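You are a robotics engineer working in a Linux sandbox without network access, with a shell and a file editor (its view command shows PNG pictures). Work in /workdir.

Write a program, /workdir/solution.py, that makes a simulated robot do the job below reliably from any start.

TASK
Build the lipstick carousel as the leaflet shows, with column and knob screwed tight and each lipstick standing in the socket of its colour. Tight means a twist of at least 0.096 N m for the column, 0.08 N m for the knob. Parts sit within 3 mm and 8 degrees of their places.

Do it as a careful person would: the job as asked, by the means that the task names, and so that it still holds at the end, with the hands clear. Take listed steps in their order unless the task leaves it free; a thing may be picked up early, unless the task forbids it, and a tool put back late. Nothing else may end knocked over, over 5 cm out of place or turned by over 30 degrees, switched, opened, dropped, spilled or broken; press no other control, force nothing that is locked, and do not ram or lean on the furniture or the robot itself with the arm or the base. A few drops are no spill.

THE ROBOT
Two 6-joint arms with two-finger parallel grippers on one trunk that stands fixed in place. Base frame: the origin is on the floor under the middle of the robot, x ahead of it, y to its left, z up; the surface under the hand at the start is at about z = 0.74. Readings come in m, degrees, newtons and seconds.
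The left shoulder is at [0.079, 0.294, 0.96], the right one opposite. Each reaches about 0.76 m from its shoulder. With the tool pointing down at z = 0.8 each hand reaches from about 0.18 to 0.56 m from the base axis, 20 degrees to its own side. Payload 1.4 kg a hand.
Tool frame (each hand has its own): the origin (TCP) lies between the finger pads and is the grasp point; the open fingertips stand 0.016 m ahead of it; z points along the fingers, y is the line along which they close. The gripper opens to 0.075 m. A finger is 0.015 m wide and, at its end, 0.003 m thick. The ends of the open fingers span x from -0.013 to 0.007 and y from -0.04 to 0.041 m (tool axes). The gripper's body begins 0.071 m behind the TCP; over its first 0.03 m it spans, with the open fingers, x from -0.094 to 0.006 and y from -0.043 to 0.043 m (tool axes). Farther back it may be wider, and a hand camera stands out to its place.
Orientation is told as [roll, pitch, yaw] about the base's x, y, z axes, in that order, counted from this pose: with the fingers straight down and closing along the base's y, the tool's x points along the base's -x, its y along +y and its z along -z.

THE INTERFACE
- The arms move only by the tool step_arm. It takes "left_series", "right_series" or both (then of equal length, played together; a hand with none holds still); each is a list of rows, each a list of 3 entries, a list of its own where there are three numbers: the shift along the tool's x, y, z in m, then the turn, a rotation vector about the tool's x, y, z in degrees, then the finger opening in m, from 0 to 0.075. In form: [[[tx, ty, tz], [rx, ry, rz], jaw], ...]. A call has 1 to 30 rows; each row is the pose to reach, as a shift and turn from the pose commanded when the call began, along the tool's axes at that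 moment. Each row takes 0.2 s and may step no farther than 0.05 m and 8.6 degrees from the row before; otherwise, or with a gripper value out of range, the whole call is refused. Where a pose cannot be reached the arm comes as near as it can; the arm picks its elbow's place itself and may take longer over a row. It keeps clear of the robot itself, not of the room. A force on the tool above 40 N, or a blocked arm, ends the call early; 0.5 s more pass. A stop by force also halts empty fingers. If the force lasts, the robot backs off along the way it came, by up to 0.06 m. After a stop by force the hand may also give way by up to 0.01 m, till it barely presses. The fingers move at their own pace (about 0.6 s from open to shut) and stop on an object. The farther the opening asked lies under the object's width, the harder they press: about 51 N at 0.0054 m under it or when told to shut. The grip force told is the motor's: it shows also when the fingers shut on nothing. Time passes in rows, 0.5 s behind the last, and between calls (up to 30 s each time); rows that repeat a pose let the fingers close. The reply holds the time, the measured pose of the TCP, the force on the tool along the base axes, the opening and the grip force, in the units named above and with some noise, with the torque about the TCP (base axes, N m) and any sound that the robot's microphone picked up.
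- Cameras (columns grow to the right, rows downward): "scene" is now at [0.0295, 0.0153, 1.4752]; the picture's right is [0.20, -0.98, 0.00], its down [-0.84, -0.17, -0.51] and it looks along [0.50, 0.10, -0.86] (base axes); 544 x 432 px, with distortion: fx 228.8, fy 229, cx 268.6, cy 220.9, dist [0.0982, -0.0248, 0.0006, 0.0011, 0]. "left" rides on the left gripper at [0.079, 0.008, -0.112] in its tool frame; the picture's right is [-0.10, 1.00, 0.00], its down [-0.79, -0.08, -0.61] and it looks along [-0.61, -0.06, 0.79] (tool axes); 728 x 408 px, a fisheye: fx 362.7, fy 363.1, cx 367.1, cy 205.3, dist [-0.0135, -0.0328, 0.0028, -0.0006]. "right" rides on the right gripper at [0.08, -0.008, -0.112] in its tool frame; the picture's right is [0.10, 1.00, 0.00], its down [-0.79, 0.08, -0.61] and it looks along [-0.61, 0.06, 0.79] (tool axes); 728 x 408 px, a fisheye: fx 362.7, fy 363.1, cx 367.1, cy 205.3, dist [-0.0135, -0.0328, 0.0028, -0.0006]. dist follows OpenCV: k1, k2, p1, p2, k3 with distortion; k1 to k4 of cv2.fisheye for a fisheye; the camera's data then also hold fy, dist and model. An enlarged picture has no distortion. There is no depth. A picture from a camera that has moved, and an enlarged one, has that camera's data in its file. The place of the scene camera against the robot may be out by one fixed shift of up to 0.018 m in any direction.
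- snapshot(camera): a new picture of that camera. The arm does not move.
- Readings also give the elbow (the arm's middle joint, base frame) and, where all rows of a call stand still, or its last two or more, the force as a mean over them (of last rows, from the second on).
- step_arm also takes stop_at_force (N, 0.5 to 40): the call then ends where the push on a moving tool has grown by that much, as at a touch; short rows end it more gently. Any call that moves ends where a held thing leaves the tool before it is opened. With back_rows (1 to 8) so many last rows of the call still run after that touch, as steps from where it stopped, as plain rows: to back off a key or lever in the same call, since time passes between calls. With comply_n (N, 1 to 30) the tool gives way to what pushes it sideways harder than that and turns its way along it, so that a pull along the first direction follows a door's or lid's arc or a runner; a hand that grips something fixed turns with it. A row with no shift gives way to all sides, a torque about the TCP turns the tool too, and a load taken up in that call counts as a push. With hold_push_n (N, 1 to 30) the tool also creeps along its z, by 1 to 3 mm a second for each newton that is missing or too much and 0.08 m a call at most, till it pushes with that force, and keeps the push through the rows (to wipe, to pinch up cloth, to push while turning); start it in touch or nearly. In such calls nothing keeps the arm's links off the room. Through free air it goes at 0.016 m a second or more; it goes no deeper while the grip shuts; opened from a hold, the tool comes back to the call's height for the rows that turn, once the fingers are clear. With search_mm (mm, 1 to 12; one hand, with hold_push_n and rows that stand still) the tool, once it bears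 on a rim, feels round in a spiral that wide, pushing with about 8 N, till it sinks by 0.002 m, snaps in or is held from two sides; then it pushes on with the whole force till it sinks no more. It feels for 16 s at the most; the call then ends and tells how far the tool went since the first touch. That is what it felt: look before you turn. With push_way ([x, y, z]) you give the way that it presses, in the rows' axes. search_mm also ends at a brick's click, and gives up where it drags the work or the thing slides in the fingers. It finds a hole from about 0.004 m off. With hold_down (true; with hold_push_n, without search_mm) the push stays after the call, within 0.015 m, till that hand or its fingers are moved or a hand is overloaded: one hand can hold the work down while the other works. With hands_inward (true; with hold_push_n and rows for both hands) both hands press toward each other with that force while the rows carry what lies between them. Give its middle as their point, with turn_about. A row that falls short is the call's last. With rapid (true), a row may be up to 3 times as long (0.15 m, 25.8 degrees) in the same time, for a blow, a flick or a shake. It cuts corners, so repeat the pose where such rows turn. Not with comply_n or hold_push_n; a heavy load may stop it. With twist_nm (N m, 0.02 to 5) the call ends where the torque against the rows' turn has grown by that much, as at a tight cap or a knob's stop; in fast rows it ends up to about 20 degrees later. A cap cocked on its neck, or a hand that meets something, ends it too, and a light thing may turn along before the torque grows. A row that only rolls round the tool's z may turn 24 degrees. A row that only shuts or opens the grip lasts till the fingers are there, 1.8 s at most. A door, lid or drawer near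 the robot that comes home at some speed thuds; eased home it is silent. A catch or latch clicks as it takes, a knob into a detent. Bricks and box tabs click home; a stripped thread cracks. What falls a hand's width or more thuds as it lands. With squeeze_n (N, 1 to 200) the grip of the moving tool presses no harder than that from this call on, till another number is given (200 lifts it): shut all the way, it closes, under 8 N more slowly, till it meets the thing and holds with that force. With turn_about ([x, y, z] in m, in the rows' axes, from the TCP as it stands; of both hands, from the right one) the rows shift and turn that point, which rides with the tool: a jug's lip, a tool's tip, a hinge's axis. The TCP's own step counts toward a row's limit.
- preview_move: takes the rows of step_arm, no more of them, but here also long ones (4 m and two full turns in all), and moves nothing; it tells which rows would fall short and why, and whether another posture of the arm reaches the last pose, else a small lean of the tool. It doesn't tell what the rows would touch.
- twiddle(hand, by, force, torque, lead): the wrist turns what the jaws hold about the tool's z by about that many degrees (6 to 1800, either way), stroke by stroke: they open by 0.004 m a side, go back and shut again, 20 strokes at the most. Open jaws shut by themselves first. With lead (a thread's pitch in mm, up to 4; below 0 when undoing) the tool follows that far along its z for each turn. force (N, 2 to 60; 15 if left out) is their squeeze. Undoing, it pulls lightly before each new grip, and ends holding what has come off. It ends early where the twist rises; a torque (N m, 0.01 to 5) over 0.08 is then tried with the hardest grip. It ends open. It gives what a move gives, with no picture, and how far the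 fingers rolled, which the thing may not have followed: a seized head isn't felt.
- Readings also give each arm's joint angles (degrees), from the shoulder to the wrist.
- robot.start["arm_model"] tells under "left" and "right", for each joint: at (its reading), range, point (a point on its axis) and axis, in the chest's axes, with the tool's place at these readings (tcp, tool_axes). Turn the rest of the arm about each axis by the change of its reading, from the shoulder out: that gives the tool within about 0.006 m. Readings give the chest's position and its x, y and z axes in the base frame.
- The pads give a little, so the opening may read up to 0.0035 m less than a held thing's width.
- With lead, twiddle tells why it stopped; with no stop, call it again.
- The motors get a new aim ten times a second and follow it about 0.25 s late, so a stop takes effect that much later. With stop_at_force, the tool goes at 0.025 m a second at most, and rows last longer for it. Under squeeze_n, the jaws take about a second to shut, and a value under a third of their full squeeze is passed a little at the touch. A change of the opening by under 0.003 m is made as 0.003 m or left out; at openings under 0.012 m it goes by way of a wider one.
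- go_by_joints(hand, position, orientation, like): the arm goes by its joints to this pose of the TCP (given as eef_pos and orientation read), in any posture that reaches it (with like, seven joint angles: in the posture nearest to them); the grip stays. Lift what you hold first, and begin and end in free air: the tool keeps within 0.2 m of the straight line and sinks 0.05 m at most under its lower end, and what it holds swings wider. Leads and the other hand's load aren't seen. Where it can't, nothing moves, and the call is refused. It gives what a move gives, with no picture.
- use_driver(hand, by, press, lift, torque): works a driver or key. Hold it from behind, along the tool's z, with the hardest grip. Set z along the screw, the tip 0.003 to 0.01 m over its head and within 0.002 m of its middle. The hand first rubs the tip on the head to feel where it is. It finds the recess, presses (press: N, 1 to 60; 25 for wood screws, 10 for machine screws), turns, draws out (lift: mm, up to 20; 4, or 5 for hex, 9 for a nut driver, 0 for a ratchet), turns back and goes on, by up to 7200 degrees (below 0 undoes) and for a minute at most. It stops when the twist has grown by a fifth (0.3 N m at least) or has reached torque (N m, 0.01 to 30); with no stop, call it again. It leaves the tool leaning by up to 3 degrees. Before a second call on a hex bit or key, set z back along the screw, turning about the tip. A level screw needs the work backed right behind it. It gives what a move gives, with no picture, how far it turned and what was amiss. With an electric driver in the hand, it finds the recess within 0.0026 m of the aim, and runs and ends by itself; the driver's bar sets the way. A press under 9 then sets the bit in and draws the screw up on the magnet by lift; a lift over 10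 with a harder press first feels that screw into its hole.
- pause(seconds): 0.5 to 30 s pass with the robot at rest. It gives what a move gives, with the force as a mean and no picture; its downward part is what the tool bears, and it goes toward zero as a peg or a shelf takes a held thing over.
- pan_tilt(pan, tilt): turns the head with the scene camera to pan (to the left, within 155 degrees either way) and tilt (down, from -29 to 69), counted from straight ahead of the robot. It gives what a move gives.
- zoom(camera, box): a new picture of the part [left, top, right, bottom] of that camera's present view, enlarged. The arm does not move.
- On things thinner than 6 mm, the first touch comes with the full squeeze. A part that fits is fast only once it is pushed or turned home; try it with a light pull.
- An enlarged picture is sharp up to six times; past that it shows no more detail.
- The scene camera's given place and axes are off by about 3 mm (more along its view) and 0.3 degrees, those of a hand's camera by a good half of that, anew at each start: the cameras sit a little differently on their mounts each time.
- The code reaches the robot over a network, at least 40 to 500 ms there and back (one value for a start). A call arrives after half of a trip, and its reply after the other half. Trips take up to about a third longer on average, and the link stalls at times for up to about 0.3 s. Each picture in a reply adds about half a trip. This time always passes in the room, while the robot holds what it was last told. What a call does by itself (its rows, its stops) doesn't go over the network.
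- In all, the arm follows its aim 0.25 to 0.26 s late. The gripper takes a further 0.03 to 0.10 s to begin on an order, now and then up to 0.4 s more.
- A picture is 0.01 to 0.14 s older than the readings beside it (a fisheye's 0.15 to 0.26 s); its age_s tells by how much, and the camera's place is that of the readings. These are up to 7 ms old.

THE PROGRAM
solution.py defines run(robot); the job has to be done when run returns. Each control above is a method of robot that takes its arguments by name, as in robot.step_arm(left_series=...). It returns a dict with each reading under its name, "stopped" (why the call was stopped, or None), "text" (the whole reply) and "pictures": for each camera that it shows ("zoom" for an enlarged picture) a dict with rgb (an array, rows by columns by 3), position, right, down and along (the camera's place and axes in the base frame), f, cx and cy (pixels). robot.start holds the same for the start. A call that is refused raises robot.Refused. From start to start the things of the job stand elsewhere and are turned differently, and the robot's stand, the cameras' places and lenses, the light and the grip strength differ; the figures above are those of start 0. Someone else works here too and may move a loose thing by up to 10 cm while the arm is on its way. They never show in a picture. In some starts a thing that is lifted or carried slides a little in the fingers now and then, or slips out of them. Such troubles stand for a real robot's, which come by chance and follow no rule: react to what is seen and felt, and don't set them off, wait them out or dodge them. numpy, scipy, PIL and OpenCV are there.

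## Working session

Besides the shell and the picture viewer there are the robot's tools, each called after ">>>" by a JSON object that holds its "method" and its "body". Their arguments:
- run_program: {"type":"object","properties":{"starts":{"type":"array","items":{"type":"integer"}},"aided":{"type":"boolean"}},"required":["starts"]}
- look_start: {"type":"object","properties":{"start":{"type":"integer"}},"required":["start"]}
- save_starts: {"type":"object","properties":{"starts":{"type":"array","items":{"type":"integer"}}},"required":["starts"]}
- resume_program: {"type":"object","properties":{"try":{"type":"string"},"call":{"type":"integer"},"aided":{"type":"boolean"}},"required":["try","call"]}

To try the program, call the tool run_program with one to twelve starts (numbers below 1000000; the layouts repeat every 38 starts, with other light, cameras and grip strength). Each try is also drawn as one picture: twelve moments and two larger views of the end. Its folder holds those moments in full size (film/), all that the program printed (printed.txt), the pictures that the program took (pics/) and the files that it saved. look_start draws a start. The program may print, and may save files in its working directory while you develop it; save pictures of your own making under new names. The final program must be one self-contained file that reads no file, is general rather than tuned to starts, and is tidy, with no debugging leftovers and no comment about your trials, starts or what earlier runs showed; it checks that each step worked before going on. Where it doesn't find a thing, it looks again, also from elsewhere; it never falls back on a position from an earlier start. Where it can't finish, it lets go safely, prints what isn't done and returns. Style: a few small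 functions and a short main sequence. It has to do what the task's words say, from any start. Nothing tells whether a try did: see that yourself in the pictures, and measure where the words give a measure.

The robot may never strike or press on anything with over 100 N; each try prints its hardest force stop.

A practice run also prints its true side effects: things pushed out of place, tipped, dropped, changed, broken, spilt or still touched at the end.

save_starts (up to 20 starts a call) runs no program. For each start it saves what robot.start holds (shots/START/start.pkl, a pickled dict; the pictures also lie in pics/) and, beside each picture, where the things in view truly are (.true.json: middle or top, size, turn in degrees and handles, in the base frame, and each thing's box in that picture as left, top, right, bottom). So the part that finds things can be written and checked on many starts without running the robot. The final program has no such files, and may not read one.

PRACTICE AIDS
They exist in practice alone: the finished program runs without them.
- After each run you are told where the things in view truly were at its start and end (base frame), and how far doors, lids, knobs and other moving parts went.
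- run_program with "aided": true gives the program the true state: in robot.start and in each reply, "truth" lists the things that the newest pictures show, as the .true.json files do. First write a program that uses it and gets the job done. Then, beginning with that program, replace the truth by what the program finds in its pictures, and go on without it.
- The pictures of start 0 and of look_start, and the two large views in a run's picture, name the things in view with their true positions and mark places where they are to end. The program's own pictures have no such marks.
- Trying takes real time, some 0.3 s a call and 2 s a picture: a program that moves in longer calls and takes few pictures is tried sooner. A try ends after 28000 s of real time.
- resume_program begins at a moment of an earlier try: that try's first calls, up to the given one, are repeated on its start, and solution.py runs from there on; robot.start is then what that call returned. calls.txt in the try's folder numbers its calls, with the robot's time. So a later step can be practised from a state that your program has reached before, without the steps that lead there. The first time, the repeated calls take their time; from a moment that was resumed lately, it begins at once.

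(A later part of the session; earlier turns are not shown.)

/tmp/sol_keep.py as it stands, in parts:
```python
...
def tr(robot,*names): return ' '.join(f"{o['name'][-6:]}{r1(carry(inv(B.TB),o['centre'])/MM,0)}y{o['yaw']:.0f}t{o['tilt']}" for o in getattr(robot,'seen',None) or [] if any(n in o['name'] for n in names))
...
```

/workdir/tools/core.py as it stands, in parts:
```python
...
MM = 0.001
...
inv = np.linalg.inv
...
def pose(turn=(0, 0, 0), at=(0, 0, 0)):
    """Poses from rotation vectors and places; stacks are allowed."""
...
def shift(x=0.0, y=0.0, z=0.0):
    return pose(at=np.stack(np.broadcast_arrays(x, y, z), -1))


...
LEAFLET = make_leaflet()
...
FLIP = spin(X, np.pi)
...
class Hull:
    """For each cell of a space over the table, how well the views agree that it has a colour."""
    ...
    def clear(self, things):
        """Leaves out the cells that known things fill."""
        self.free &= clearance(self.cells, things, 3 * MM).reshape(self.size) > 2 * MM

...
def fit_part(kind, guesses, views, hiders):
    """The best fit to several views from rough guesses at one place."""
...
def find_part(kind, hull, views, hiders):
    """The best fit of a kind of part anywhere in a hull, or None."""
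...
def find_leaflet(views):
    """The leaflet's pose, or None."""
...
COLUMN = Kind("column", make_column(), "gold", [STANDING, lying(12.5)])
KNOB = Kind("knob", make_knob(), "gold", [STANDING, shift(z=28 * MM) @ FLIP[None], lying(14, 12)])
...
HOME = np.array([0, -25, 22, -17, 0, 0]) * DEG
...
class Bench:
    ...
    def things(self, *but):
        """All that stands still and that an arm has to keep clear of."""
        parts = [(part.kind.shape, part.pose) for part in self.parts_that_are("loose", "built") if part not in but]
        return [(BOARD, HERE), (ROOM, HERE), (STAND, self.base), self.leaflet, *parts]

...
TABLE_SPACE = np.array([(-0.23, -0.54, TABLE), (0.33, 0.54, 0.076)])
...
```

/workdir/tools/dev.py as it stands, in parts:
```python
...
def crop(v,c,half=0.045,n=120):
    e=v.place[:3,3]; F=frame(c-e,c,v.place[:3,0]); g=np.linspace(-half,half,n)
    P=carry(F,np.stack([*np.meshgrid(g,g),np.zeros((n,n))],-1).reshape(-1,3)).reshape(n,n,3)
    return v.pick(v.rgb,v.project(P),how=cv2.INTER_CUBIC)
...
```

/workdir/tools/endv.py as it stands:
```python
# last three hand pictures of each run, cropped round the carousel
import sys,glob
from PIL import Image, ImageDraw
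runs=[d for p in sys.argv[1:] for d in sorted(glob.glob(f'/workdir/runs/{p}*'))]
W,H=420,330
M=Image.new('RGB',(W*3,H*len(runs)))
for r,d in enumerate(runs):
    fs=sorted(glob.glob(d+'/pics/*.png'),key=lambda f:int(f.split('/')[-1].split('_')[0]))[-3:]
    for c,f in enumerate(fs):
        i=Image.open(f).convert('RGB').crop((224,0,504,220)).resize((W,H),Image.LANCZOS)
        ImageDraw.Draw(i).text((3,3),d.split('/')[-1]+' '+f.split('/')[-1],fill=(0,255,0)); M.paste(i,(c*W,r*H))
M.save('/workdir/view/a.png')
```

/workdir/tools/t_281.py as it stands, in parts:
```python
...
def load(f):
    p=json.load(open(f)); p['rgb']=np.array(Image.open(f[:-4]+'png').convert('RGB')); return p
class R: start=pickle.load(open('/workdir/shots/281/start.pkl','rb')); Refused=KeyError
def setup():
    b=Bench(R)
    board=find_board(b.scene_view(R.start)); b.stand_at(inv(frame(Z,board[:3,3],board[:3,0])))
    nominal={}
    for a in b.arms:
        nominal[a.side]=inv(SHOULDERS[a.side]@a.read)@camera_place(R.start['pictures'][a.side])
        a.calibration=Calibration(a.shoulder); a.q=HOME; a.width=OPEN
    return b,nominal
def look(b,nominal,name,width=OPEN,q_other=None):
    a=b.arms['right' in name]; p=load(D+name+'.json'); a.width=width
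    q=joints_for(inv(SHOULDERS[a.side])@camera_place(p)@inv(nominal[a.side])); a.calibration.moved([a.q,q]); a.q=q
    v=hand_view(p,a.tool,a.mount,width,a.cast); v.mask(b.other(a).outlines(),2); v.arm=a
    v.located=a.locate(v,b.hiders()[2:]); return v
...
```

```bash
cd /workdir && export PYTHONPATH=$PYTHONPATH:/workdir/tools OMP_NUM_THREADS=1 && tail -5 /tmp/mem.txt; sort -k3 -n /tmp/mem.txt | tail -3; cat > tools/t_col.py <<'E'
import t_281,resource
from t_281 import *
def truth(n):
    out={}
    for f in glob.glob(f'/workdir/shots/{n}/pics/*.true.json'):
        d=json.load(open(f)); d=d if isinstance(d,list) else next(v for v in d.values() if isinstance(v,list))
        for t in d: out[t.get('name',t.get('what'))]=t
    return out
for n in sys.argv[1:]:
    t=time.time()
    t_281.D=sorted(glob.glob(f'/workdir/runs/05[89]_start{n}')+glob.glob(f'/workdir/runs/06[23]_start{n}'))[0]+'/pics/'
    R.start=pickle.load(open(f'/workdir/shots/{n}/start.pkl','rb'))
    try: b,nom=setup()
    except Exception as e: print(n,'no board in the first picture'); continue
    names=sorted((os.path.basename(f)[:-5] for f in glob.glob(t_281.D+'*.json') if 'true' not in f and '/000_' not in f and 'scene' not in f),key=lambda s:int(s.split('_')[0]))
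    views=[]
    for name in names[:14]:
        b.arms['right' not in name].q=HOME; views.append(look(b,nom,name))
    b.views=views[4:]; leaf=find_leaflet(b.views)
    if leaf is not None: b.leaflet=LEAFLET,leaf
    hull=Hull(b.views,*TABLE_SPACE,b.things()); tr=truth(n); line=f'{n}'
    for kind,about in ((COLUMN,50),(KNOB,36)):
        fit=find_part(kind,hull,b.views,b.things())
        rev=fit_part(kind,[(fit.pose@shift(z=about*MM)@FLIP,fit.flat)],b.views,b.things())
        T=next((v for k,v in tr.items() if kind.name in k),None)
        mid=(inv(b.base)@fit.pose@kind.middle)[:3,3]
        off=None if T is None else np.round((mid-T['middle'])/MM)
        line+=f' | {kind.name} up {fit.pose[2,2]:.1f} sure {int(fit.sure)} {fit.share:.2f} merit {fit.merit:.0f} vs {rev.merit:.0f} off {off}'
        if fit.sure: hull.clear([(kind.shape,fit.pose)])
    print(line,f'{time.time()-t:.0f}s',resource.getrusage(0).ru_maxrss>>10,'MB',flush=True)
E
head -c 600 shots/152/pics/000_scene.true.json; echo; timeout 560 python tools/t_col.py 152 155 159 166 169 183 192 195 200 206 210 219 229 230 232 236 237 241 246 273 281
```

```text
18:11 405 3579 0.11 16 14 113
18:13 361 3622 0.10 16
18:14 537 3447 1.63 16 141 159
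18:16 583 3401 1.94 16 173 196
18:17 463 3521 1.25 16 192
18:07 311 3672 0.02 16
18:08 308 3675 0.00 15 32
17:19 293 3691 0.07 16
{"time_s": 0.0, "things": [{"name": "bearing ring", "centre": [0.535, 0.135, 0.754], "size": [0.048, 0.048, 0.008], "yaw": -80.0, "tilt": 26, "foot_top_z": [0.738, 0.77], "box": [228, 177, 250, 194]}, {"name": "lower tier", "centre": [0.428, 0.431, 0.767], "size": [0.156, 0.156, 0.03], "yaw": -25.0, "tilt": 0, "foot_top_z": [0.752, 0.782], "box": [82, 235, 160, 310]}, {"name": "divider", "centre": [0.478, 0.268, 0.782], "size": [0.05, 0.003, 0.06], "yaw": 0.0, "tilt": 0, "foot_top_z": [0.752, 0.812], "box": [181, 211, 193, 239]}, {"name": "divider", "centre": [0.478, 0.238, 0.782], "size": [0.
Traceback (most recent call last):
  File "/workdir/tools/t_col.py", line 27, in <module>
    off=None if T is None else np.round((mid-T['middle'])/MM)
                                             ~^^^^^^^^^^
KeyError: 'middle'
```

```bash
cd /workdir && export PYTHONPATH=$PYTHONPATH:/workdir/tools OMP_NUM_THREADS=1 && sed -i "s/T\['middle'\]/T['centre']/" tools/t_col.py && sort -k2 -n /tmp/mem.txt | tail -8; timeout 570 python tools/t_col.py 152 155 159 166 169 183 192 195 200 206 210 219 229 230 232 236 237 241 246 273 281
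```

```text
17:31 2514 1470 0.17 16 15 395 15 397 15 409 15 390 15 15 391 417
17:35 2517 1466 0.41 16 15 395 15 397 15 409 15 404 15 15 391 417
17:34 2528 1456 0.21 16 15 395 15 397 15 409 15 404 15 15 391 417
17:38 2542 1441 0.28 16 15 395 15 397 15 409 15 404 15 15 418 417
17:37 2544 1439 0.39 16 15 395 15 397 15 409 15 404 15 15 418 417
17:43 2544 1440 0.12 16 15 395 15 397 15 409 15 404 15 15 418 417
17:41 2546 1438 0.15 16 15 395 15 397 15 409 15 404 15 15 418 417
17:40 2555 1429 0.20 16 15 395 15 397 15 409 15 404 15 15 418 417
152 | column up -0.0 sure 1 0.76 merit 143 vs 80 off [ -3. -10.   5.] | knob up 1.0 sure 1 0.81 merit 129 vs -117 off [ -4. -10.   3.] 6s 383 MB
155 | column up -0.0 sure 1 0.71 merit 91 vs 51 off [-16.  -5.  -1.] | knob up 1.0 sure 1 0.77 merit 116 vs -121 off [-16.  -6.  -2.] 9s 494 MB
159 | column up -0.0 sure 1 0.79 merit 108 vs 43 off [ 6. 11.  1.] | knob up 1.0 sure 1 0.76 merit 110 vs -141 off [ 6. 10.  0.] 10s 505 MB
166 | column up 0.1 sure 1 0.78 merit 98 vs 21 off [-8. -6.  4.] | knob up 1.0 sure 1 0.80 merit 145 vs -117 off [-8. -6.  3.] 5s 505 MB
169 | column up -0.0 sure 1 0.75 merit 137 vs 63 off [-7. -1. -4.] | knob up -1.0 sure 1 0.84 merit 142 vs 88 off [-7. -1. -4.] 8s 505 MB
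183 | column up -0.0 sure 1 0.77 merit 94 vs 65 off [ 7. -1. -1.] | knob up 1.0 sure 1 0.79 merit 136 vs -103 off [ 5. -1. -2.] 7s 505 MB
192 | column up -0.0 sure 1 0.77 merit 131 vs 66 off [-6. 11.  3.] | knob up 1.0 sure 1 0.84 merit 114 vs -77 off [-5. 11.  2.] 5s 510 MB
195 | column up -0.0 sure 0 0.83 merit 74 vs 52 off [  8. -11.   8.] | knob up 1.0 sure 1 0.72 merit 66 vs 35 off [  7. -11.   8.] 11s 510 MB
200 no board in the first picture
206 | column up 1.0 sure 1 0.92 merit 172 vs 139 off [21.  2.  1.] | knob up -1.0 sure 1 0.83 merit 104 vs 68 off [21.  2.  2.] 5s 510 MB
210 | column up -0.0 sure 1 0.70 merit 110 vs -21 off [-8. 15.  7.] | knob up 1.0 sure 1 0.86 merit 145 vs -95 off [-8. 14.  6.] 10s 516 MB
219 | column up -0.0 sure 1 0.70 merit 94 vs 55 off [12. -8.  3.] | knob up 1.0 sure 1 0.83 merit 141 vs -92 off [11. -8.  1.] 9s 516 MB
229 | column up 0.0 sure 1 0.82 merit 135 vs 74 off [ 0. 13.  5.] | knob up 1.0 sure 1 0.80 merit 133 vs 26 off [ 1. 12.  5.] 5s 516 MB
230 | column up -0.0 sure 1 0.73 merit 87 vs 43 off [ -4. -13.   2.] | knob up 1.0 sure 1 0.77 merit 51 vs -61 off [ -4. -13.   1.] 8s 516 MB
232 | column up -0.0 sure 1 0.77 merit 118 vs 73 off [ 7.  4. 11.] | knob up 1.0 sure 1 0.84 merit 157 vs -94 off [ 7.  4. 10.] 6s 516 MB
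236 | column up -0.0 sure 1 0.56 merit 77 vs 31 off [15.  8.  7.] | knob up 1.0 sure 1 0.80 merit 115 vs -92 off [15.  8.  6.] 10s 516 MB
237 | column up -0.0 sure 1 0.75 merit 132 vs 71 off [-0. -8.  4.] | knob up -1.0 sure 1 0.84 merit 160 vs 96 off [-1. -9.  4.] 5s 516 MB
241 | column up 0.0 sure 1 0.67 merit 62 vs 28 off [12.  6.  3.] | knob up -1.0 sure 1 0.89 merit 88 vs 60 off [11.  7.  4.] 8s 516 MB
246 | column up -0.0 sure 1 0.84 merit 107 vs 54 off [-3.  3.  0.] | knob up 0.0 sure 0 0.65 merit 64 vs 19 off [-5.  5. -0.] 8s 516 MB
273 | column up -0.0 sure 1 0.77 merit 124 vs 57 off [-4. 13.  2.] | knob up 1.0 sure 1 0.86 merit 127 vs -104 off [-4. 14.  2.] 8s 516 MB
281 | column up 0.0 sure 1 0.77 merit 123 vs 56 off [ 8. 11.  7.] | knob up 1.0 sure 1 0.83 merit 133 vs -103 off [ 7. 12.  6.] 6s 516 MB
```

```bash
cd /workdir && cp cand_066.py solution.py && cp solution.py final_066.py && cp -r src src_066 && python -m py_compile solution.py && awk 'length>120' solution.py | wc -l && grep -c "diagnostic\|pickle\|open(" solution.py; pgrep -af python | head; free -m
```

```text
0
0
               total        used        free      shared  buff/cache   available
Mem:            3984         374        3231          13         628        3609
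Swap:              0           0           0
```

>>> {"method": "run_program", "body": {"starts": [319,316,323,326,329,332,337,340]}}

```text
start 319: the program ran to its end; ended at 1502 s after 737 calls; force stops 0; side effects: none; picture: runs/067_start319/film.png
truly, at the start (base frame, m): bearing ring middle [0.373, -0.022, 0.753], turned 16.0 degrees; lower tier middle [0.443, 0.352, 0.767], turned 106.0 degrees; divider middle [0.528, 0.168, 0.782], turned 0.0 degrees; divider middle [0.528, 0.138, 0.782], turned 0.0 degrees; divider middle [0.528, 0.108, 0.782], turned 0.0 degrees; divider middle [0.528, 0.078, 0.782], turned 0.0 degrees; upper tier middle [0.572, -0.29, 0.764], turned -167.0 degrees; lipstick middle [0.51, -0.189, 0.788], turned -115.0 degrees; lipstick middle [0.386, 0.102, 0.788], turned -89.0 degrees; lipstick middle [0.351, -0.232, 0.776], turned -25.0 degrees; lipstick middle [0.446, -0.395, 0.788], turned 51.0 degrees; lipstick middle [0.546, -0.17, 0.788], turned -90.0 degrees; column middle [0.584, -0.005, 0.764], turned 79.0 degrees; knob middle [0.445, -0.164, 0.766], turned -30.0 degrees; carousel foot middle [0.48, -0.01, 0.785], turned -90.0 degrees; carousel board middle [0.48, -0.01, 0.752], turned -90.0 degrees
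truly, at the end (base frame, m): lower tier middle [0.48, -0.011, 0.791], turned 66.0 degrees; divider middle [0.523, -0.03, 0.811], turned -24.0 degrees; divider middle [0.438, 0.007, 0.811], turned -24.0 degrees; divider middle [0.499, 0.031, 0.811], turned 66.0 degrees; divider middle [0.462, -0.053, 0.811], turned 66.0 degrees; upper tier middle [0.481, -0.011, 0.87], turned -126.0 degrees; lipstick middle [0.447, 0.014, 0.899], turned -107.0 degrees; lipstick middle [0.447, -0.035, 0.899], turned -140.0 degrees; lipstick middle [0.494, -0.051, 0.899], turned -114.0 degrees; lipstick middle [0.524, -0.011, 0.899], turned 43.0 degrees; lipstick middle [0.494, 0.03, 0.899], turned -131.0 degrees; column middle [0.481, -0.011, 0.851], turned 163.0 degrees; knob middle [0.481, -0.011, 0.897], turned -75.0 degrees
truly, parts that move: bathroom door turns from 0 (shut) to 100 (open) degrees: 0 at the start, 0 to 0 on the way, 0 at the end

start 316: the program ran to its end; ended at 1651 s after 731 calls; force stops 0; side effects: none; picture: runs/067_start316/film.png
truly, at the start (base frame, m): bearing ring middle [0.395, 0.204, 0.756], turned 69.0 degrees; lower tier middle [0.419, 0.405, 0.767], turned -153.0 degrees; divider middle [0.478, 0.268, 0.782], turned 0.0 degrees; divider middle [0.478, 0.238, 0.782], turned 0.0 degrees; divider middle [0.478, 0.208, 0.782], turned 0.0 degrees; divider middle [0.478, 0.178, 0.782], turned 0.0 degrees; upper tier middle [0.353, -0.231, 0.764], turned -42.0 degrees; lipstick middle [0.542, -0.002, 0.776], turned 48.0 degrees; lipstick middle [0.576, -0.066, 0.75], turned -92.0 degrees; lipstick middle [0.289, -0.116, 0.75], turned -95.0 degrees; lipstick middle [0.337, -0.021, 0.788], turned 18.0 degrees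; lipstick middle [0.566, 0.06, 0.76], turned -76.0 degrees; column middle [0.596, 0.242, 0.752], turned 176.0 degrees; knob middle [0.386, -0.031, 0.766], turned -59.0 degrees; carousel foot middle [0.43, 0.09, 0.785], turned -90.0 degrees; carousel board middle [0.43, 0.09, 0.752], turned -90.0 degrees
truly, at the end (base frame, m): lower tier middle [0.429, 0.09, 0.791], turned 109.0 degrees; divider middle [0.444, 0.047, 0.811], turned -71.0 degrees; divider middle [0.472, 0.108, 0.811], turned 19.0 degrees; divider middle [0.414, 0.134, 0.811], turned -71.0 degrees; divider middle [0.386, 0.076, 0.811], turned 19.0 degrees; upper tier middle [0.43, 0.091, 0.87], turned 15.0 degrees; lipstick middle [0.441, 0.05, 0.899], turned 29.0 degrees; lipstick middle [0.472, 0.088, 0.899], turned -137.0 degrees; lipstick middle [0.445, 0.13, 0.899], turned 155.0 degrees; lipstick middle [0.397, 0.117, 0.899], turned 6.0 degrees; lipstick middle [0.394, 0.068, 0.899], turned -38.0 degrees; column middle [0.43, 0.09, 0.851], turned -178.0 degrees; knob middle [0.43, 0.09, 0.897], turned -52.0 degrees; carousel foot middle [0.43, 0.09, 0.785], turned -91.0 degrees; carousel board middle [0.43, 0.09, 0.752], turned -90.0 degrees

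start 323: the program ran to its end; ended at 1553 s after 706 calls; force stops 0; side effects: none; picture: runs/067_start323/film.png
truly, at the start (base frame, m): bearing ring middle [0.307, 0.232, 0.756], turned -91.0 degrees; lower tier middle [0.341, 0.397, 0.767], turned 51.0 degrees; divider middle [0.428, 0.268, 0.782], turned 0.0 degrees; divider middle [0.428, 0.238, 0.782], turned 0.0 degrees; divider middle [0.428, 0.208, 0.782], turned 0.0 degrees; divider middle [0.428, 0.178, 0.782], turned 0.0 degrees; upper tier middle [0.397, -0.26, 0.764], turned 84.0 degrees; lipstick middle [0.517, -0.095, 0.75], turned 91.0 degrees; lipstick middle [0.418, -0.05, 0.788], turned 2.0 degrees; lipstick middle [0.412, -0.153, 0.788], turned -113.0 degrees; lipstick middle [0.385, -0.043, 0.788], turned 4.0 degrees; lipstick middle [0.237, -0.086, 0.75], turned -90.0 degrees; column middle [0.327, -0.046, 0.764], turned 165.0 degrees; knob middle [0.225, -0.021, 0.754], turned 104.0 degrees; carousel foot middle [0.38, 0.09, 0.785], turned -90.0 degrees; carousel board middle [0.38, 0.09, 0.752], turned -90.0 degrees
truly, at the end (base frame, m): lower tier middle [0.379, 0.091, 0.791], turned -71.0 degrees; divider middle [0.395, 0.049, 0.811], turned -71.0 degrees; divider middle [0.423, 0.107, 0.811], turned 19.0 degrees; divider middle [0.364, 0.135, 0.811], turned -70.0 degrees; divider middle [0.336, 0.077, 0.811], turned 20.0 degrees; upper tier middle [0.38, 0.092, 0.87], turned 106.0 degrees; lipstick middle [0.42, 0.104, 0.899], turned 92.0 degrees; lipstick middle [0.381, 0.133, 0.899], turned -15.0 degrees; lipstick middle [0.341, 0.106, 0.899], turned -148.0 degrees; lipstick middle [0.354, 0.059, 0.899], turned -26.0 degrees; lipstick middle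 [0.404, 0.057, 0.899], turned -119.0 degrees; column middle [0.38, 0.091, 0.851], turned 160.0 degrees; knob middle [0.38, 0.091, 0.897], turned 18.0 degrees; carousel foot middle [0.38, 0.091, 0.785], turned -91.0 degrees; carousel board middle [0.38, 0.09, 0.752], turned -90.0 degrees

start 326: the program ran to its end; ended at 1771 s after 788 calls; force stops 0; side effects: none; picture: runs/067_start326/film.png
truly, at the start (base frame, m): bearing ring middle [0.375, 0.215, 0.754], turned 74.0 degrees; lower tier middle [0.399, 0.455, 0.767], turned 58.0 degrees; divider middle [0.528, 0.318, 0.782], turned 0.0 degrees; divider middle [0.528, 0.288, 0.782], turned 0.0 degrees; divider middle [0.528, 0.258, 0.782], turned 0.0 degrees; divider middle [0.528, 0.228, 0.782], turned 0.0 degrees; upper tier middle [0.543, -0.211, 0.764], turned -70.0 degrees; lipstick middle [0.617, 0.066, 0.75], turned -87.0 degrees; lipstick middle [0.434, 0.01, 0.788], turned -130.0 degrees; lipstick middle [0.483, -0.081, 0.788], turned -119.0 degrees; lipstick middle [0.569, 0.167, 0.788], turned -135.0 degrees; lipstick middle [0.618, -0.061, 0.75], turned -115.0 degrees; column middle [0.426, -0.036, 0.764], turned -131.0 degrees; knob middle [0.327, -0.028, 0.754], turned 19.0 degrees; carousel foot middle [0.48, 0.14, 0.785], turned -90.0 degrees; carousel board middle [0.48, 0.14, 0.752], turned -90.0 degrees
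truly, at the end (base frame, m): lower tier middle [0.482, 0.139, 0.791], turned -148.0 degrees; divider middle [0.52, 0.163, 0.811], turned 32.0 degrees; divider middle [0.505, 0.101, 0.811], turned -58.0 degrees; divider middle [0.443, 0.115, 0.811], turned 32.0 degrees; divider middle [0.457, 0.178, 0.811], turned -58.0 degrees; upper tier middle [0.482, 0.138, 0.87], turned -77.0 degrees; lipstick middle [0.441, 0.129, 0.899], turned -73.0 degrees; lipstick middle [0.478, 0.096, 0.899], turned -104.0 degrees; lipstick middle [0.52, 0.122, 0.899], turned -69.0 degrees; lipstick middle [0.509, 0.169, 0.899], turned -109.0 degrees; lipstick middle [0.46, 0.175, 0.899], turned 172.0 degrees; column middle [0.482, 0.139, 0.851], turned -170.0 degrees; knob middle [0.482, 0.139, 0.897], turned 56.0 degrees; carousel foot middle [0.482, 0.139, 0.785], turned -91.0 degrees; carousel board middle [0.48, 0.14, 0.752], turned -90.0 degrees
truly, parts that move: bathroom door turns from 0 (shut) to 100 (open) degrees: 0 at the start, 0 to 0 on the way, 0 at the end

start 329: the program ran to its end; ended at 1423 s after 685 calls; force stops 0; side effects: none; picture: runs/067_start329/film.png
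truly, at the start (base frame, m): bearing ring middle [0.319, 0.048, 0.752], turned 180.0 degrees; lower tier middle [0.318, 0.375, 0.766], turned -4.0 degrees; divider middle [0.478, 0.268, 0.782], turned 0.0 degrees; divider middle [0.478, 0.238, 0.782], turned 0.0 degrees; divider middle [0.478, 0.208, 0.782], turned 0.0 degrees; divider middle [0.478, 0.178, 0.782], turned 0.0 degrees; upper tier middle [0.325, -0.218, 0.763], turned 116.0 degrees; lipstick middle [0.432, -0.272, 0.788], turned -74.0 degrees; lipstick middle [0.496, -0.018, 0.788], turned -90.0 degrees; lipstick middle [0.555, -0.155, 0.776], turned 75.0 degrees; lipstick middle [0.383, 0.0, 0.788], turned 112.0 degrees; lipstick middle [0.426, 0.217, 0.788], turned -22.0 degrees; column middle [0.523, -0.099, 0.764], turned 180.0 degrees; knob middle [0.368, -0.1, 0.766], turned -90.0 degrees; carousel foot middle [0.43, 0.09, 0.785], turned -90.0 degrees; carousel board middle [0.43, 0.09, 0.752], turned -90.0 degrees
truly, at the end (base frame, m): lower tier middle [0.43, 0.09, 0.791], turned -159.0 degrees; divider middle [0.446, 0.047, 0.811], turned -69.0 degrees; divider middle [0.414, 0.132, 0.811], turned -69.0 degrees; divider middle [0.386, 0.074, 0.811], turned 20.0 degrees; upper tier middle [0.43, 0.089, 0.87], turned -127.0 degrees; lipstick middle [0.396, 0.114, 0.899], turned -20.0 degrees; lipstick middle [0.395, 0.064, 0.899], turned -66.0 degrees; lipstick middle [0.442, 0.048, 0.899], turned 82.0 degrees; lipstick middle [0.472, 0.089, 0.899], turned 92.0 degrees; lipstick middle [0.443, 0.129, 0.899], turned -31.0 degrees; column middle [0.43, 0.089, 0.851], turned 175.0 degrees; knob middle [0.43, 0.089, 0.897], turned -141.0 degrees; carousel foot middle [0.43, 0.089, 0.785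], turned -91.0 degrees; carousel board middle [0.43, 0.09, 0.752], turned -90.0 degrees

start 332: the program ran to its end; ended at 1621 s after 691 calls; force stops 0; side effects: none; picture: runs/067_start332/film.png
truly, at the start (base frame, m): bearing ring middle [0.333, 0.21, 0.756], turned -158.0 degrees; lower tier middle [0.349, 0.395, 0.767], turned 139.0 degrees; divider middle [0.478, 0.268, 0.782], turned 0.0 degrees; divider middle [0.478, 0.238, 0.782], turned 0.0 degrees; divider middle [0.478, 0.208, 0.782], turned 0.0 degrees; divider middle [0.478, 0.178, 0.782], turned 0.0 degrees; upper tier middle [0.354, -0.233, 0.764], turned 85.0 degrees; lipstick middle [0.519, -0.008, 0.788], turned -175.0 degrees; lipstick middle [0.523, -0.053, 0.788], turned -50.0 degrees; lipstick middle [0.459, -0.246, 0.788], turned -69.0 degrees; lipstick middle [0.379, -0.033, 0.788], turned 21.0 degrees; lipstick middle [0.281, -0.017, 0.75], turned -90.0 degrees; column middle [0.424, 0.193, 0.764], turned -88.0 degrees; knob middle [0.389, -0.082, 0.766], turned -107.0 degrees; carousel foot middle [0.43, 0.09, 0.785], turned -90.0 degrees; carousel board middle [0.43, 0.09, 0.752], turned -90.0 degrees
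truly, at the end (base frame, m): lower tier middle [0.43, 0.09, 0.791], turned -71.0 degrees; divider middle [0.445, 0.046, 0.811], turned -71.0 degrees; divider middle [0.415, 0.132, 0.811], turned -71.0 degrees; divider middle [0.388, 0.074, 0.811], turned 20.0 degrees; upper tier middle [0.43, 0.089, 0.87], turned 26.0 degrees; lipstick middle [0.45, 0.051, 0.899], turned 103.0 degrees; lipstick middle [0.472, 0.095, 0.899], turned -110.0 degrees; lipstick middle [0.438, 0.13, 0.899], turned -101.0 degrees; lipstick middle [0.394, 0.108, 0.899], turned -10.0 degrees; lipstick middle [0.4, 0.059, 0.899], turned 19.0 degrees; column middle [0.431, 0.09, 0.851], turned -177.0 degrees; knob middle [0.431, 0.09, 0.897], turned -68.0 degrees; carousel foot middle [0.431, 0.09, 0.785], turned -91.0 degrees; carousel board middle [0.43, 0.09, 0.752], turned -90.0 degrees

start 337: the program ran to its end; ended at 1618 s after 727 calls; force stops 0; side effects: none; picture: runs/067_start337/film.png
truly, at the start (base frame, m): bearing ring middle [0.34, 0.22, 0.756], turned -163.0 degrees; lower tier middle [0.429, 0.388, 0.767], turned 60.0 degrees; divider middle [0.428, 0.268, 0.782], turned 0.0 degrees; divider middle [0.428, 0.238, 0.782], turned 0.0 degrees; divider middle [0.428, 0.208, 0.782], turned 0.0 degrees; divider middle [0.428, 0.178, 0.782], turned 0.0 degrees; upper tier middle [0.309, -0.228, 0.764], turned -55.0 degrees; lipstick middle [0.533, 0.005, 0.75], turned -89.0 degrees; lipstick middle [0.516, 0.113, 0.75], turned -91.0 degrees; lipstick middle [0.474, -0.26, 0.788], turned 155.0 degrees; lipstick middle [0.336, -0.022, 0.788], turned -118.0 degrees; lipstick middle [0.348, -0.084, 0.788], turned 169.0 degrees; column middle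 [0.482, 0.05, 0.764], turned -120.0 degrees; knob middle [0.289, -0.085, 0.766], turned 90.0 degrees; carousel foot middle [0.38, 0.09, 0.785], turned -90.0 degrees; carousel board middle [0.38, 0.09, 0.752], turned -90.0 degrees
truly, at the end (base frame, m): lower tier middle [0.381, 0.091, 0.791], turned 20.0 degrees; divider middle [0.396, 0.047, 0.811], turned -70.0 degrees; divider middle [0.365, 0.133, 0.811], turned -70.0 degrees; divider middle [0.338, 0.075, 0.811], turned 20.0 degrees; divider middle [0.424, 0.107, 0.811], turned 20.0 degrees; upper tier middle [0.381, 0.09, 0.87], turned -55.0 degrees; lipstick middle [0.347, 0.067, 0.899], turned -75.0 degrees; lipstick middle [0.393, 0.051, 0.899], turned 99.0 degrees; lipstick middle [0.423, 0.09, 0.899], turned -88.0 degrees; lipstick middle [0.395, 0.131, 0.899], turned -171.0 degrees; lipstick middle [0.347, 0.116, 0.899], turned -151.0 degrees; column middle [0.381, 0.09, 0.851], turned -163.0 degrees; knob middle [0.381, 0.09, 0.897], turned -174.0 degrees; carousel foot middle [0.381, 0.09, 0.785], turned -91.0 degrees; carousel board middle [0.38, 0.09, 0.752], turned -90.0 degrees
truly, parts that move: bathroom door turns from 0 (shut) to 100 (open) degrees: 0 at the start, 0 to 0 on the way, 0 at the end

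start 340: the program ran to its end; ended at 1845 s after 733 calls; force stops 0; side effects: none; picture: runs/067_start340/film.png
truly, at the start (base frame, m): bearing ring middle [0.322, 0.233, 0.753], turned 75.0 degrees; lower tier middle [0.385, 0.484, 0.767], turned -132.0 degrees; divider middle [0.478, 0.318, 0.782], turned 0.0 degrees; divider middle [0.478, 0.288, 0.782], turned 0.0 degrees; divider middle [0.478, 0.258, 0.782], turned 0.0 degrees; divider middle [0.478, 0.228, 0.782], turned 0.0 degrees; upper tier middle [0.322, -0.169, 0.763], turned 146.0 degrees; lipstick middle [0.441, -0.05, 0.788], turned -58.0 degrees; lipstick middle [0.294, -0.036, 0.75], turned 92.0 degrees; lipstick middle [0.496, -0.072, 0.788], turned -90.0 degrees; lipstick middle [0.276, 0.05, 0.75], turned -93.0 degrees; lipstick middle [0.422, 0.257, 0.788], turned 49.0 degrees; column middle [0.545, 0.093, 0.756], turned -107.0 degrees; knob middle [0.527, 0.114, 0.766], turned 102.0 degrees; carousel foot middle [0.43, 0.14, 0.785], turned -90.0 degrees; carousel board middle [0.43, 0.14, 0.752], turned -90.0 degrees
truly, at the end (base frame, m): lower tier middle [0.429, 0.14, 0.791], turned 20.0 degrees; divider middle [0.473, 0.155, 0.811], turned 20.0 degrees; divider middle [0.445, 0.096, 0.811], turned -70.0 degrees; divider middle [0.414, 0.183, 0.811], turned -70.0 degrees; divider middle [0.386, 0.124, 0.811], turned 20.0 degrees; upper tier middle [0.429, 0.14, 0.87], turned -179.0 degrees; lipstick middle [0.429, 0.182, 0.899], turned -68.0 degrees; lipstick middle [0.39, 0.152, 0.899], turned -101.0 degrees; lipstick middle [0.405, 0.105, 0.899], turned -124.0 degrees; lipstick middle [0.455, 0.106, 0.899], turned -74.0 degrees; lipstick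 middle [0.47, 0.153, 0.899], turned -4.0 degrees; column middle [0.43, 0.14, 0.851], turned -18.0 degrees; knob middle [0.43, 0.14, 0.897], turned -22.0 degrees; carousel foot middle [0.43, 0.14, 0.785], turned -91.0 degrees; carousel board middle [0.43, 0.14, 0.752], turned -90.0 degrees
```

```bash
cd /workdir && export PYTHONPATH=$PYTHONPATH:/workdir/tools OMP_NUM_THREADS=1; cmp solution.py final_066.py && cmp solution.py runs/067_start319/solution.py && echo same; wc -c runs/067_*/printed.txt; python tools/endv.py 067; python - <<'E'
import glob,os
from PIL import Image, ImageDraw
im=Image.new('RGB',(728*3,408*2))
for r,n in enumerate((329,332)):
    fs=sorted(glob.glob(f'runs/067_start{n}/pics/*.png'),key=lambda f:int(os.path.basename(f).split('_')[0]))[-3:]
    for c,f in enumerate(fs):
        p=Image.open(f).convert('RGB').crop((182,0,546,204)).resize((728,408),Image.BICUBIC)
        ImageDraw.Draw(p).text((5,5),f'{n} {os.path.basename(f)}',fill=(0,255,0)); im.paste(p,(c*728,r*408))
im.save('view/b.png')
E
for n in 329 332; do python - <<E
import glob,os
fs=sorted(glob.glob('runs/067_start$n/pics/*.png'),key=lambda f:int(os.path.basename(f).split('_')[0]))
print($n,len(fs),' '.join(os.path.basename(f)[:-4] for f in fs[25:75]))
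E
done
```

```text
same
0 runs/067_start316/printed.txt
0 runs/067_start319/printed.txt
0 runs/067_start323/printed.txt
0 runs/067_start326/printed.txt
0 runs/067_start329/printed.txt
0 runs/067_start332/printed.txt
0 runs/067_start337/printed.txt
0 runs/067_start340/printed.txt
0 total
329 106 137_left 147_left 160_left 163_left 166_left 175_right 178_left 194_right 196_left 200_left 209_right 211_left 227_right 229_left 234_left 243_right 245_left 262_right 264_left 268_left 277_right 279_left 295_right 297_left 301_left 304_left 309_left 313_right 322_left 324_right 331_left 333_right 338_right 346_left 349_right 365_left 367_right 373_left 420_left 424_left 434_right 436_left 449_right 451_left 455_left 464_right 466_left 480_right 482_left 486_left
332 108 122_left 135_right 137_left 142_left 152_right 154_left 172_right 174_left 179_left 188_right 190_left 206_right 208_left 213_left 222_right 225_left 241_right 243_left 247_left 257_right 259_left 275_right 277_left 282_left 285_left 289_left 293_left 301_right 303_left 311_right 313_left 317_left 327_right 329_left 350_right 352_left 357_left 408_left 412_right 422_left 424_right 437_left 439_right 443_left 453_right 455_left 468_right 470_left 474_left 558_left
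```

View /workdir/view/a.png

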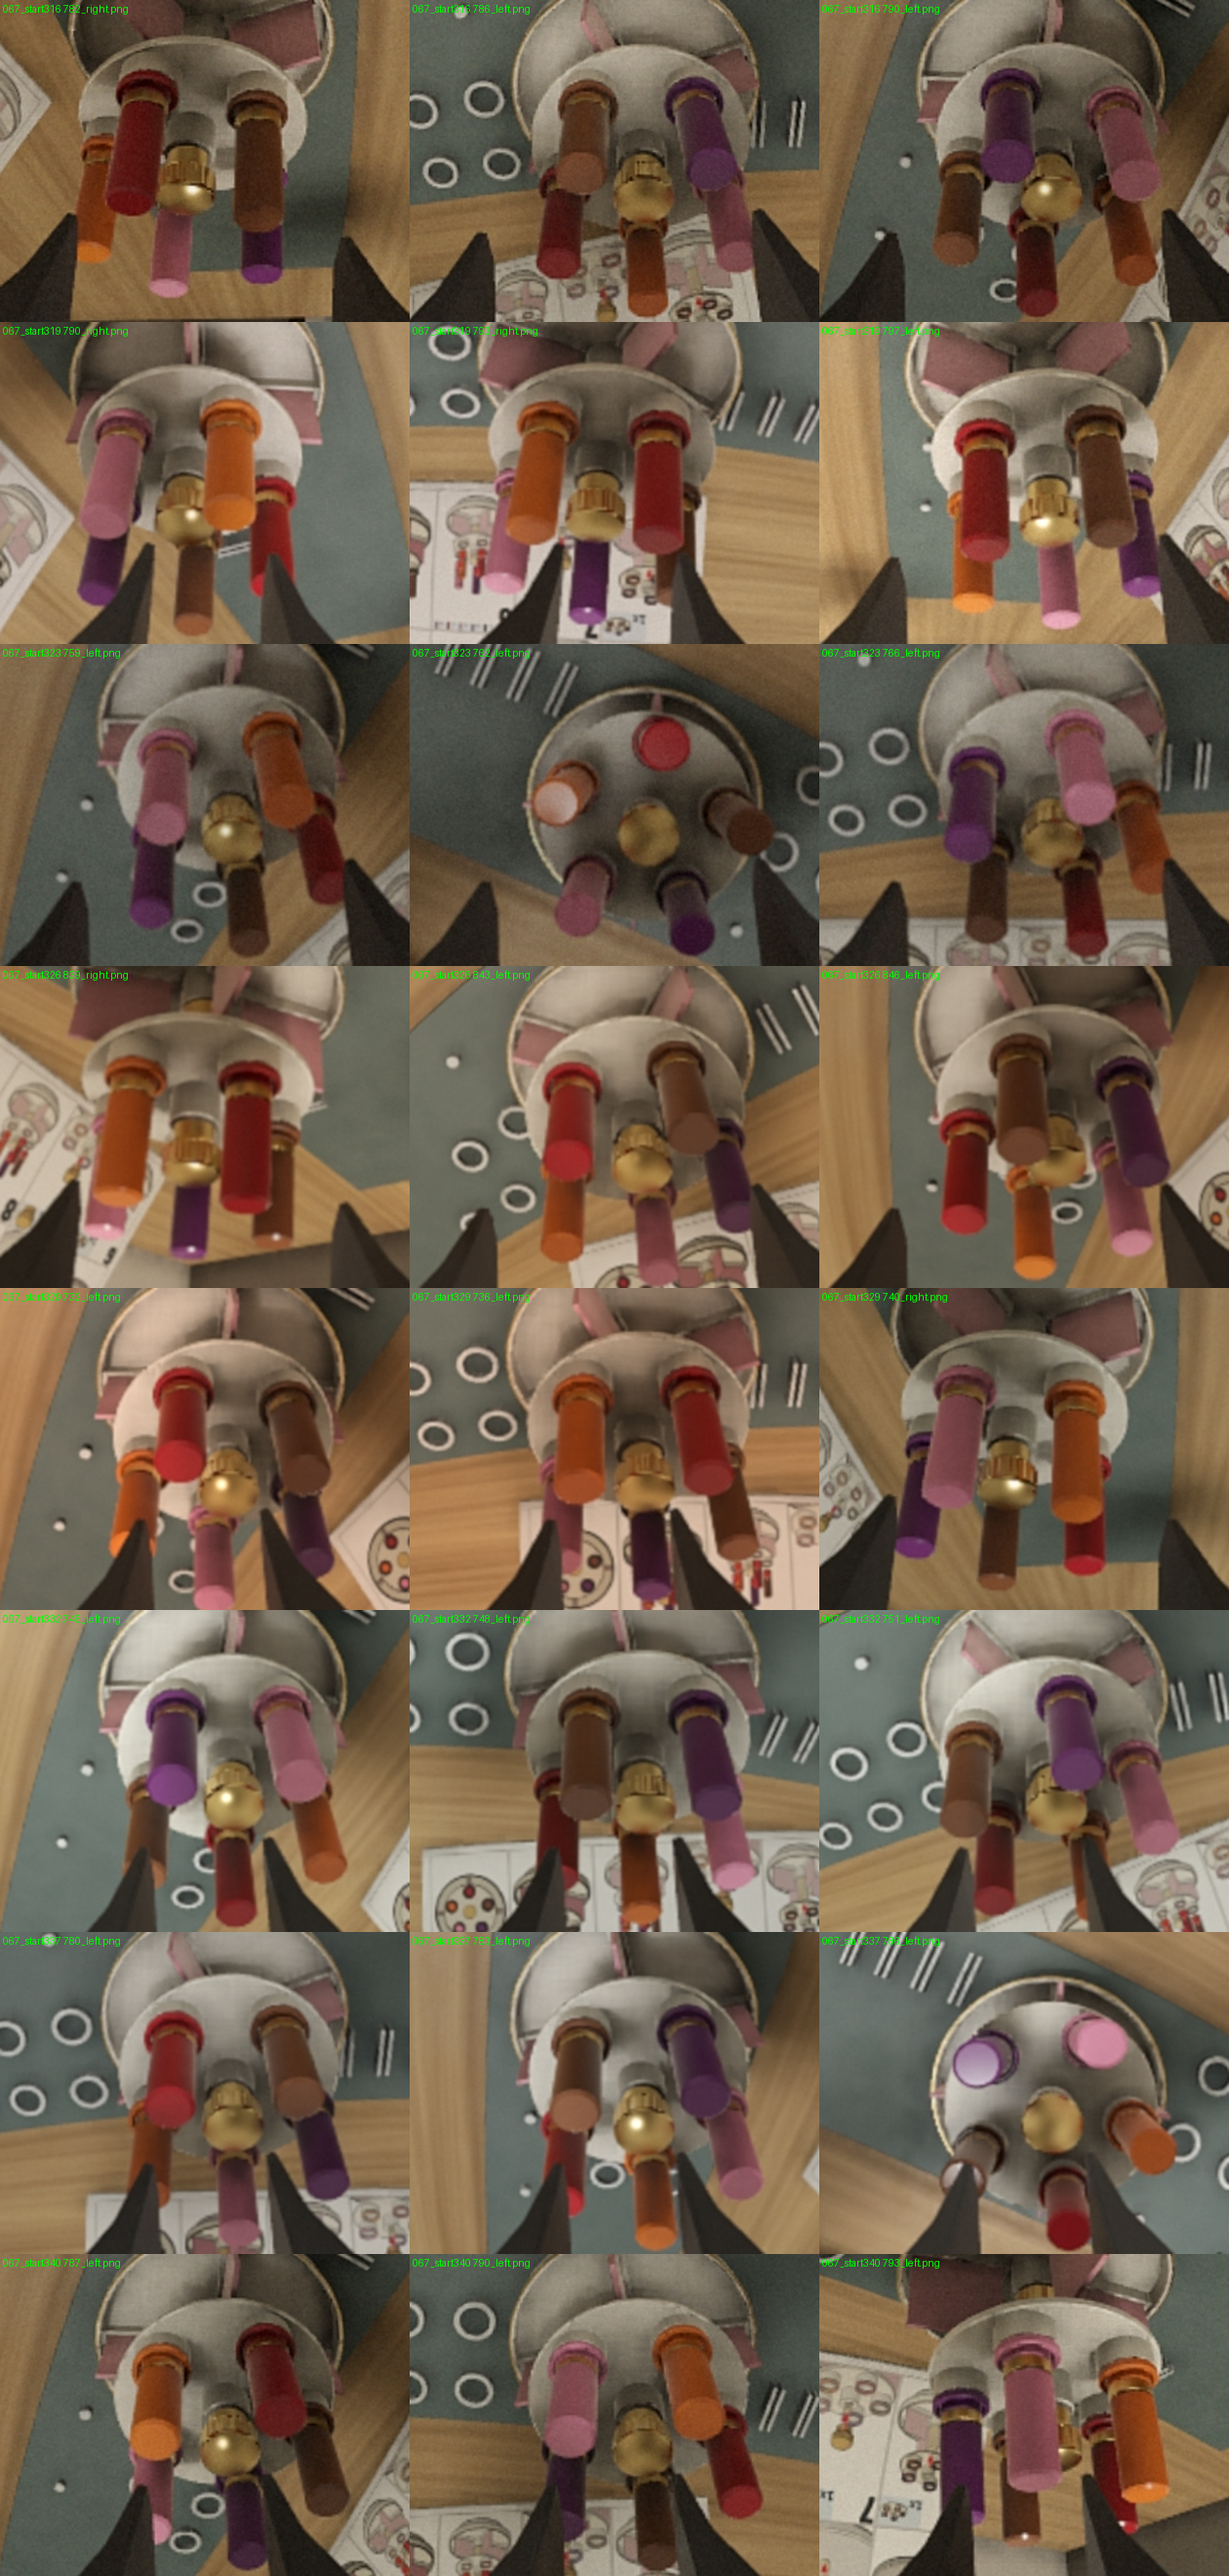

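View /workdir/view/b.png

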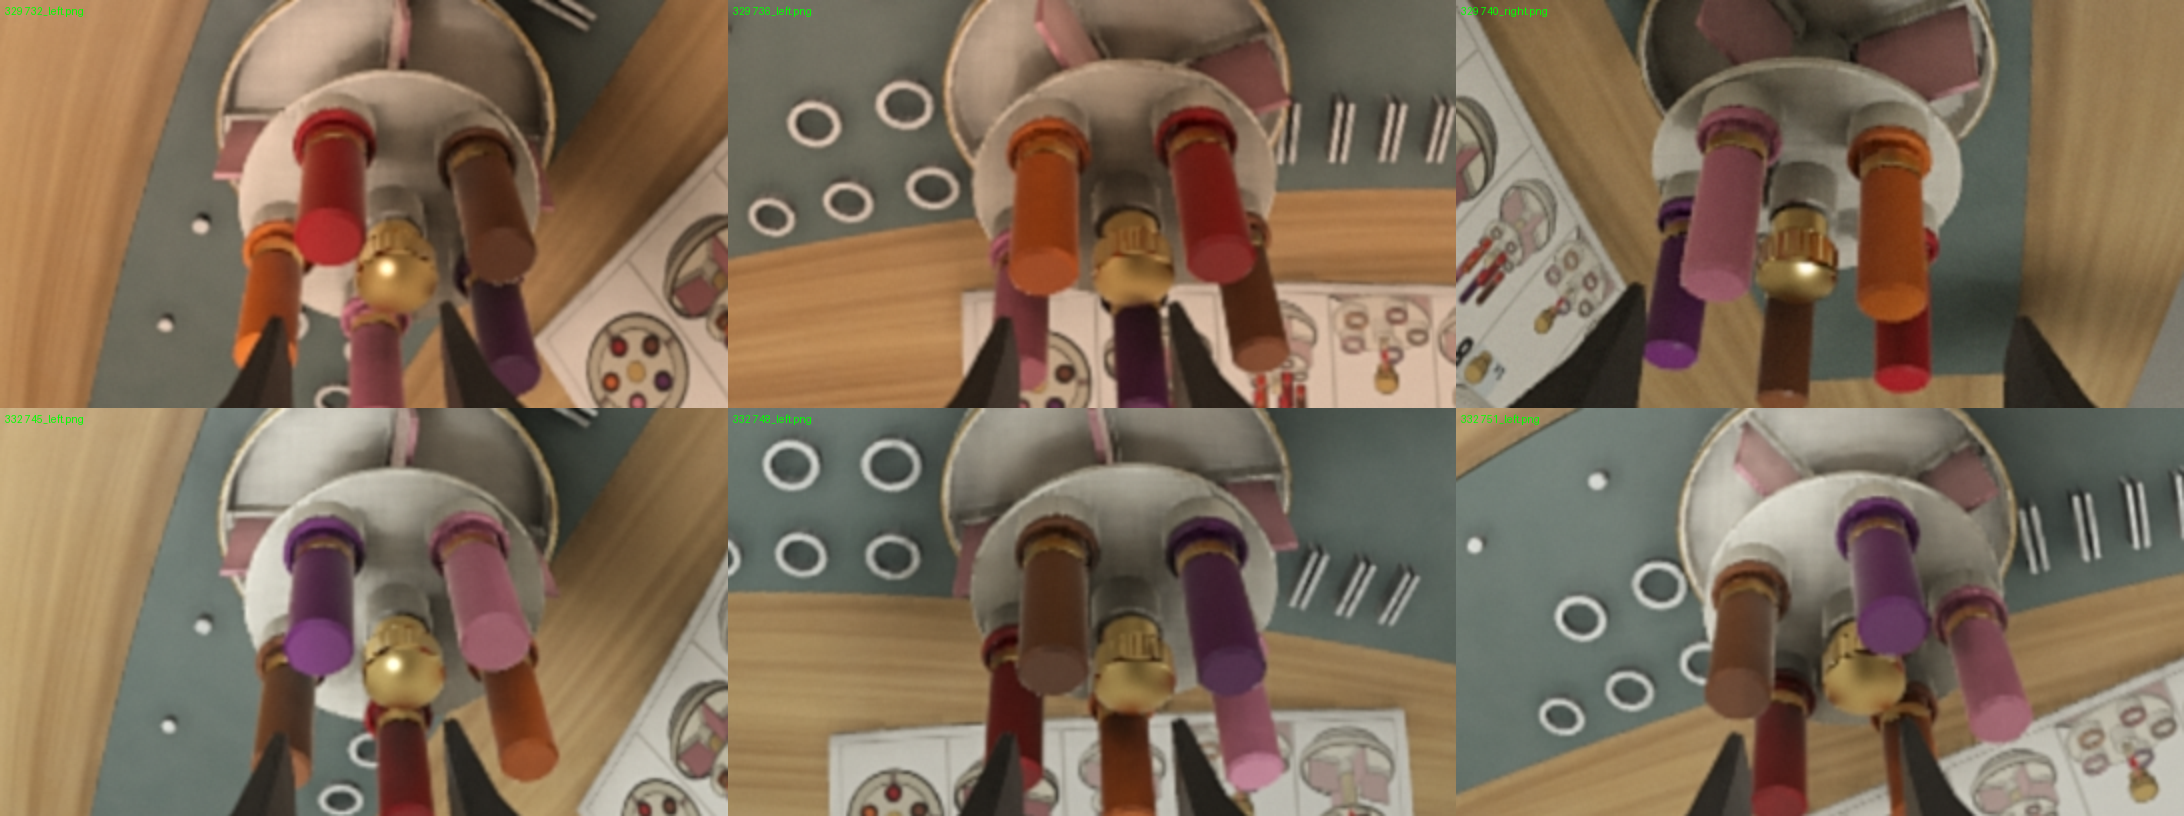

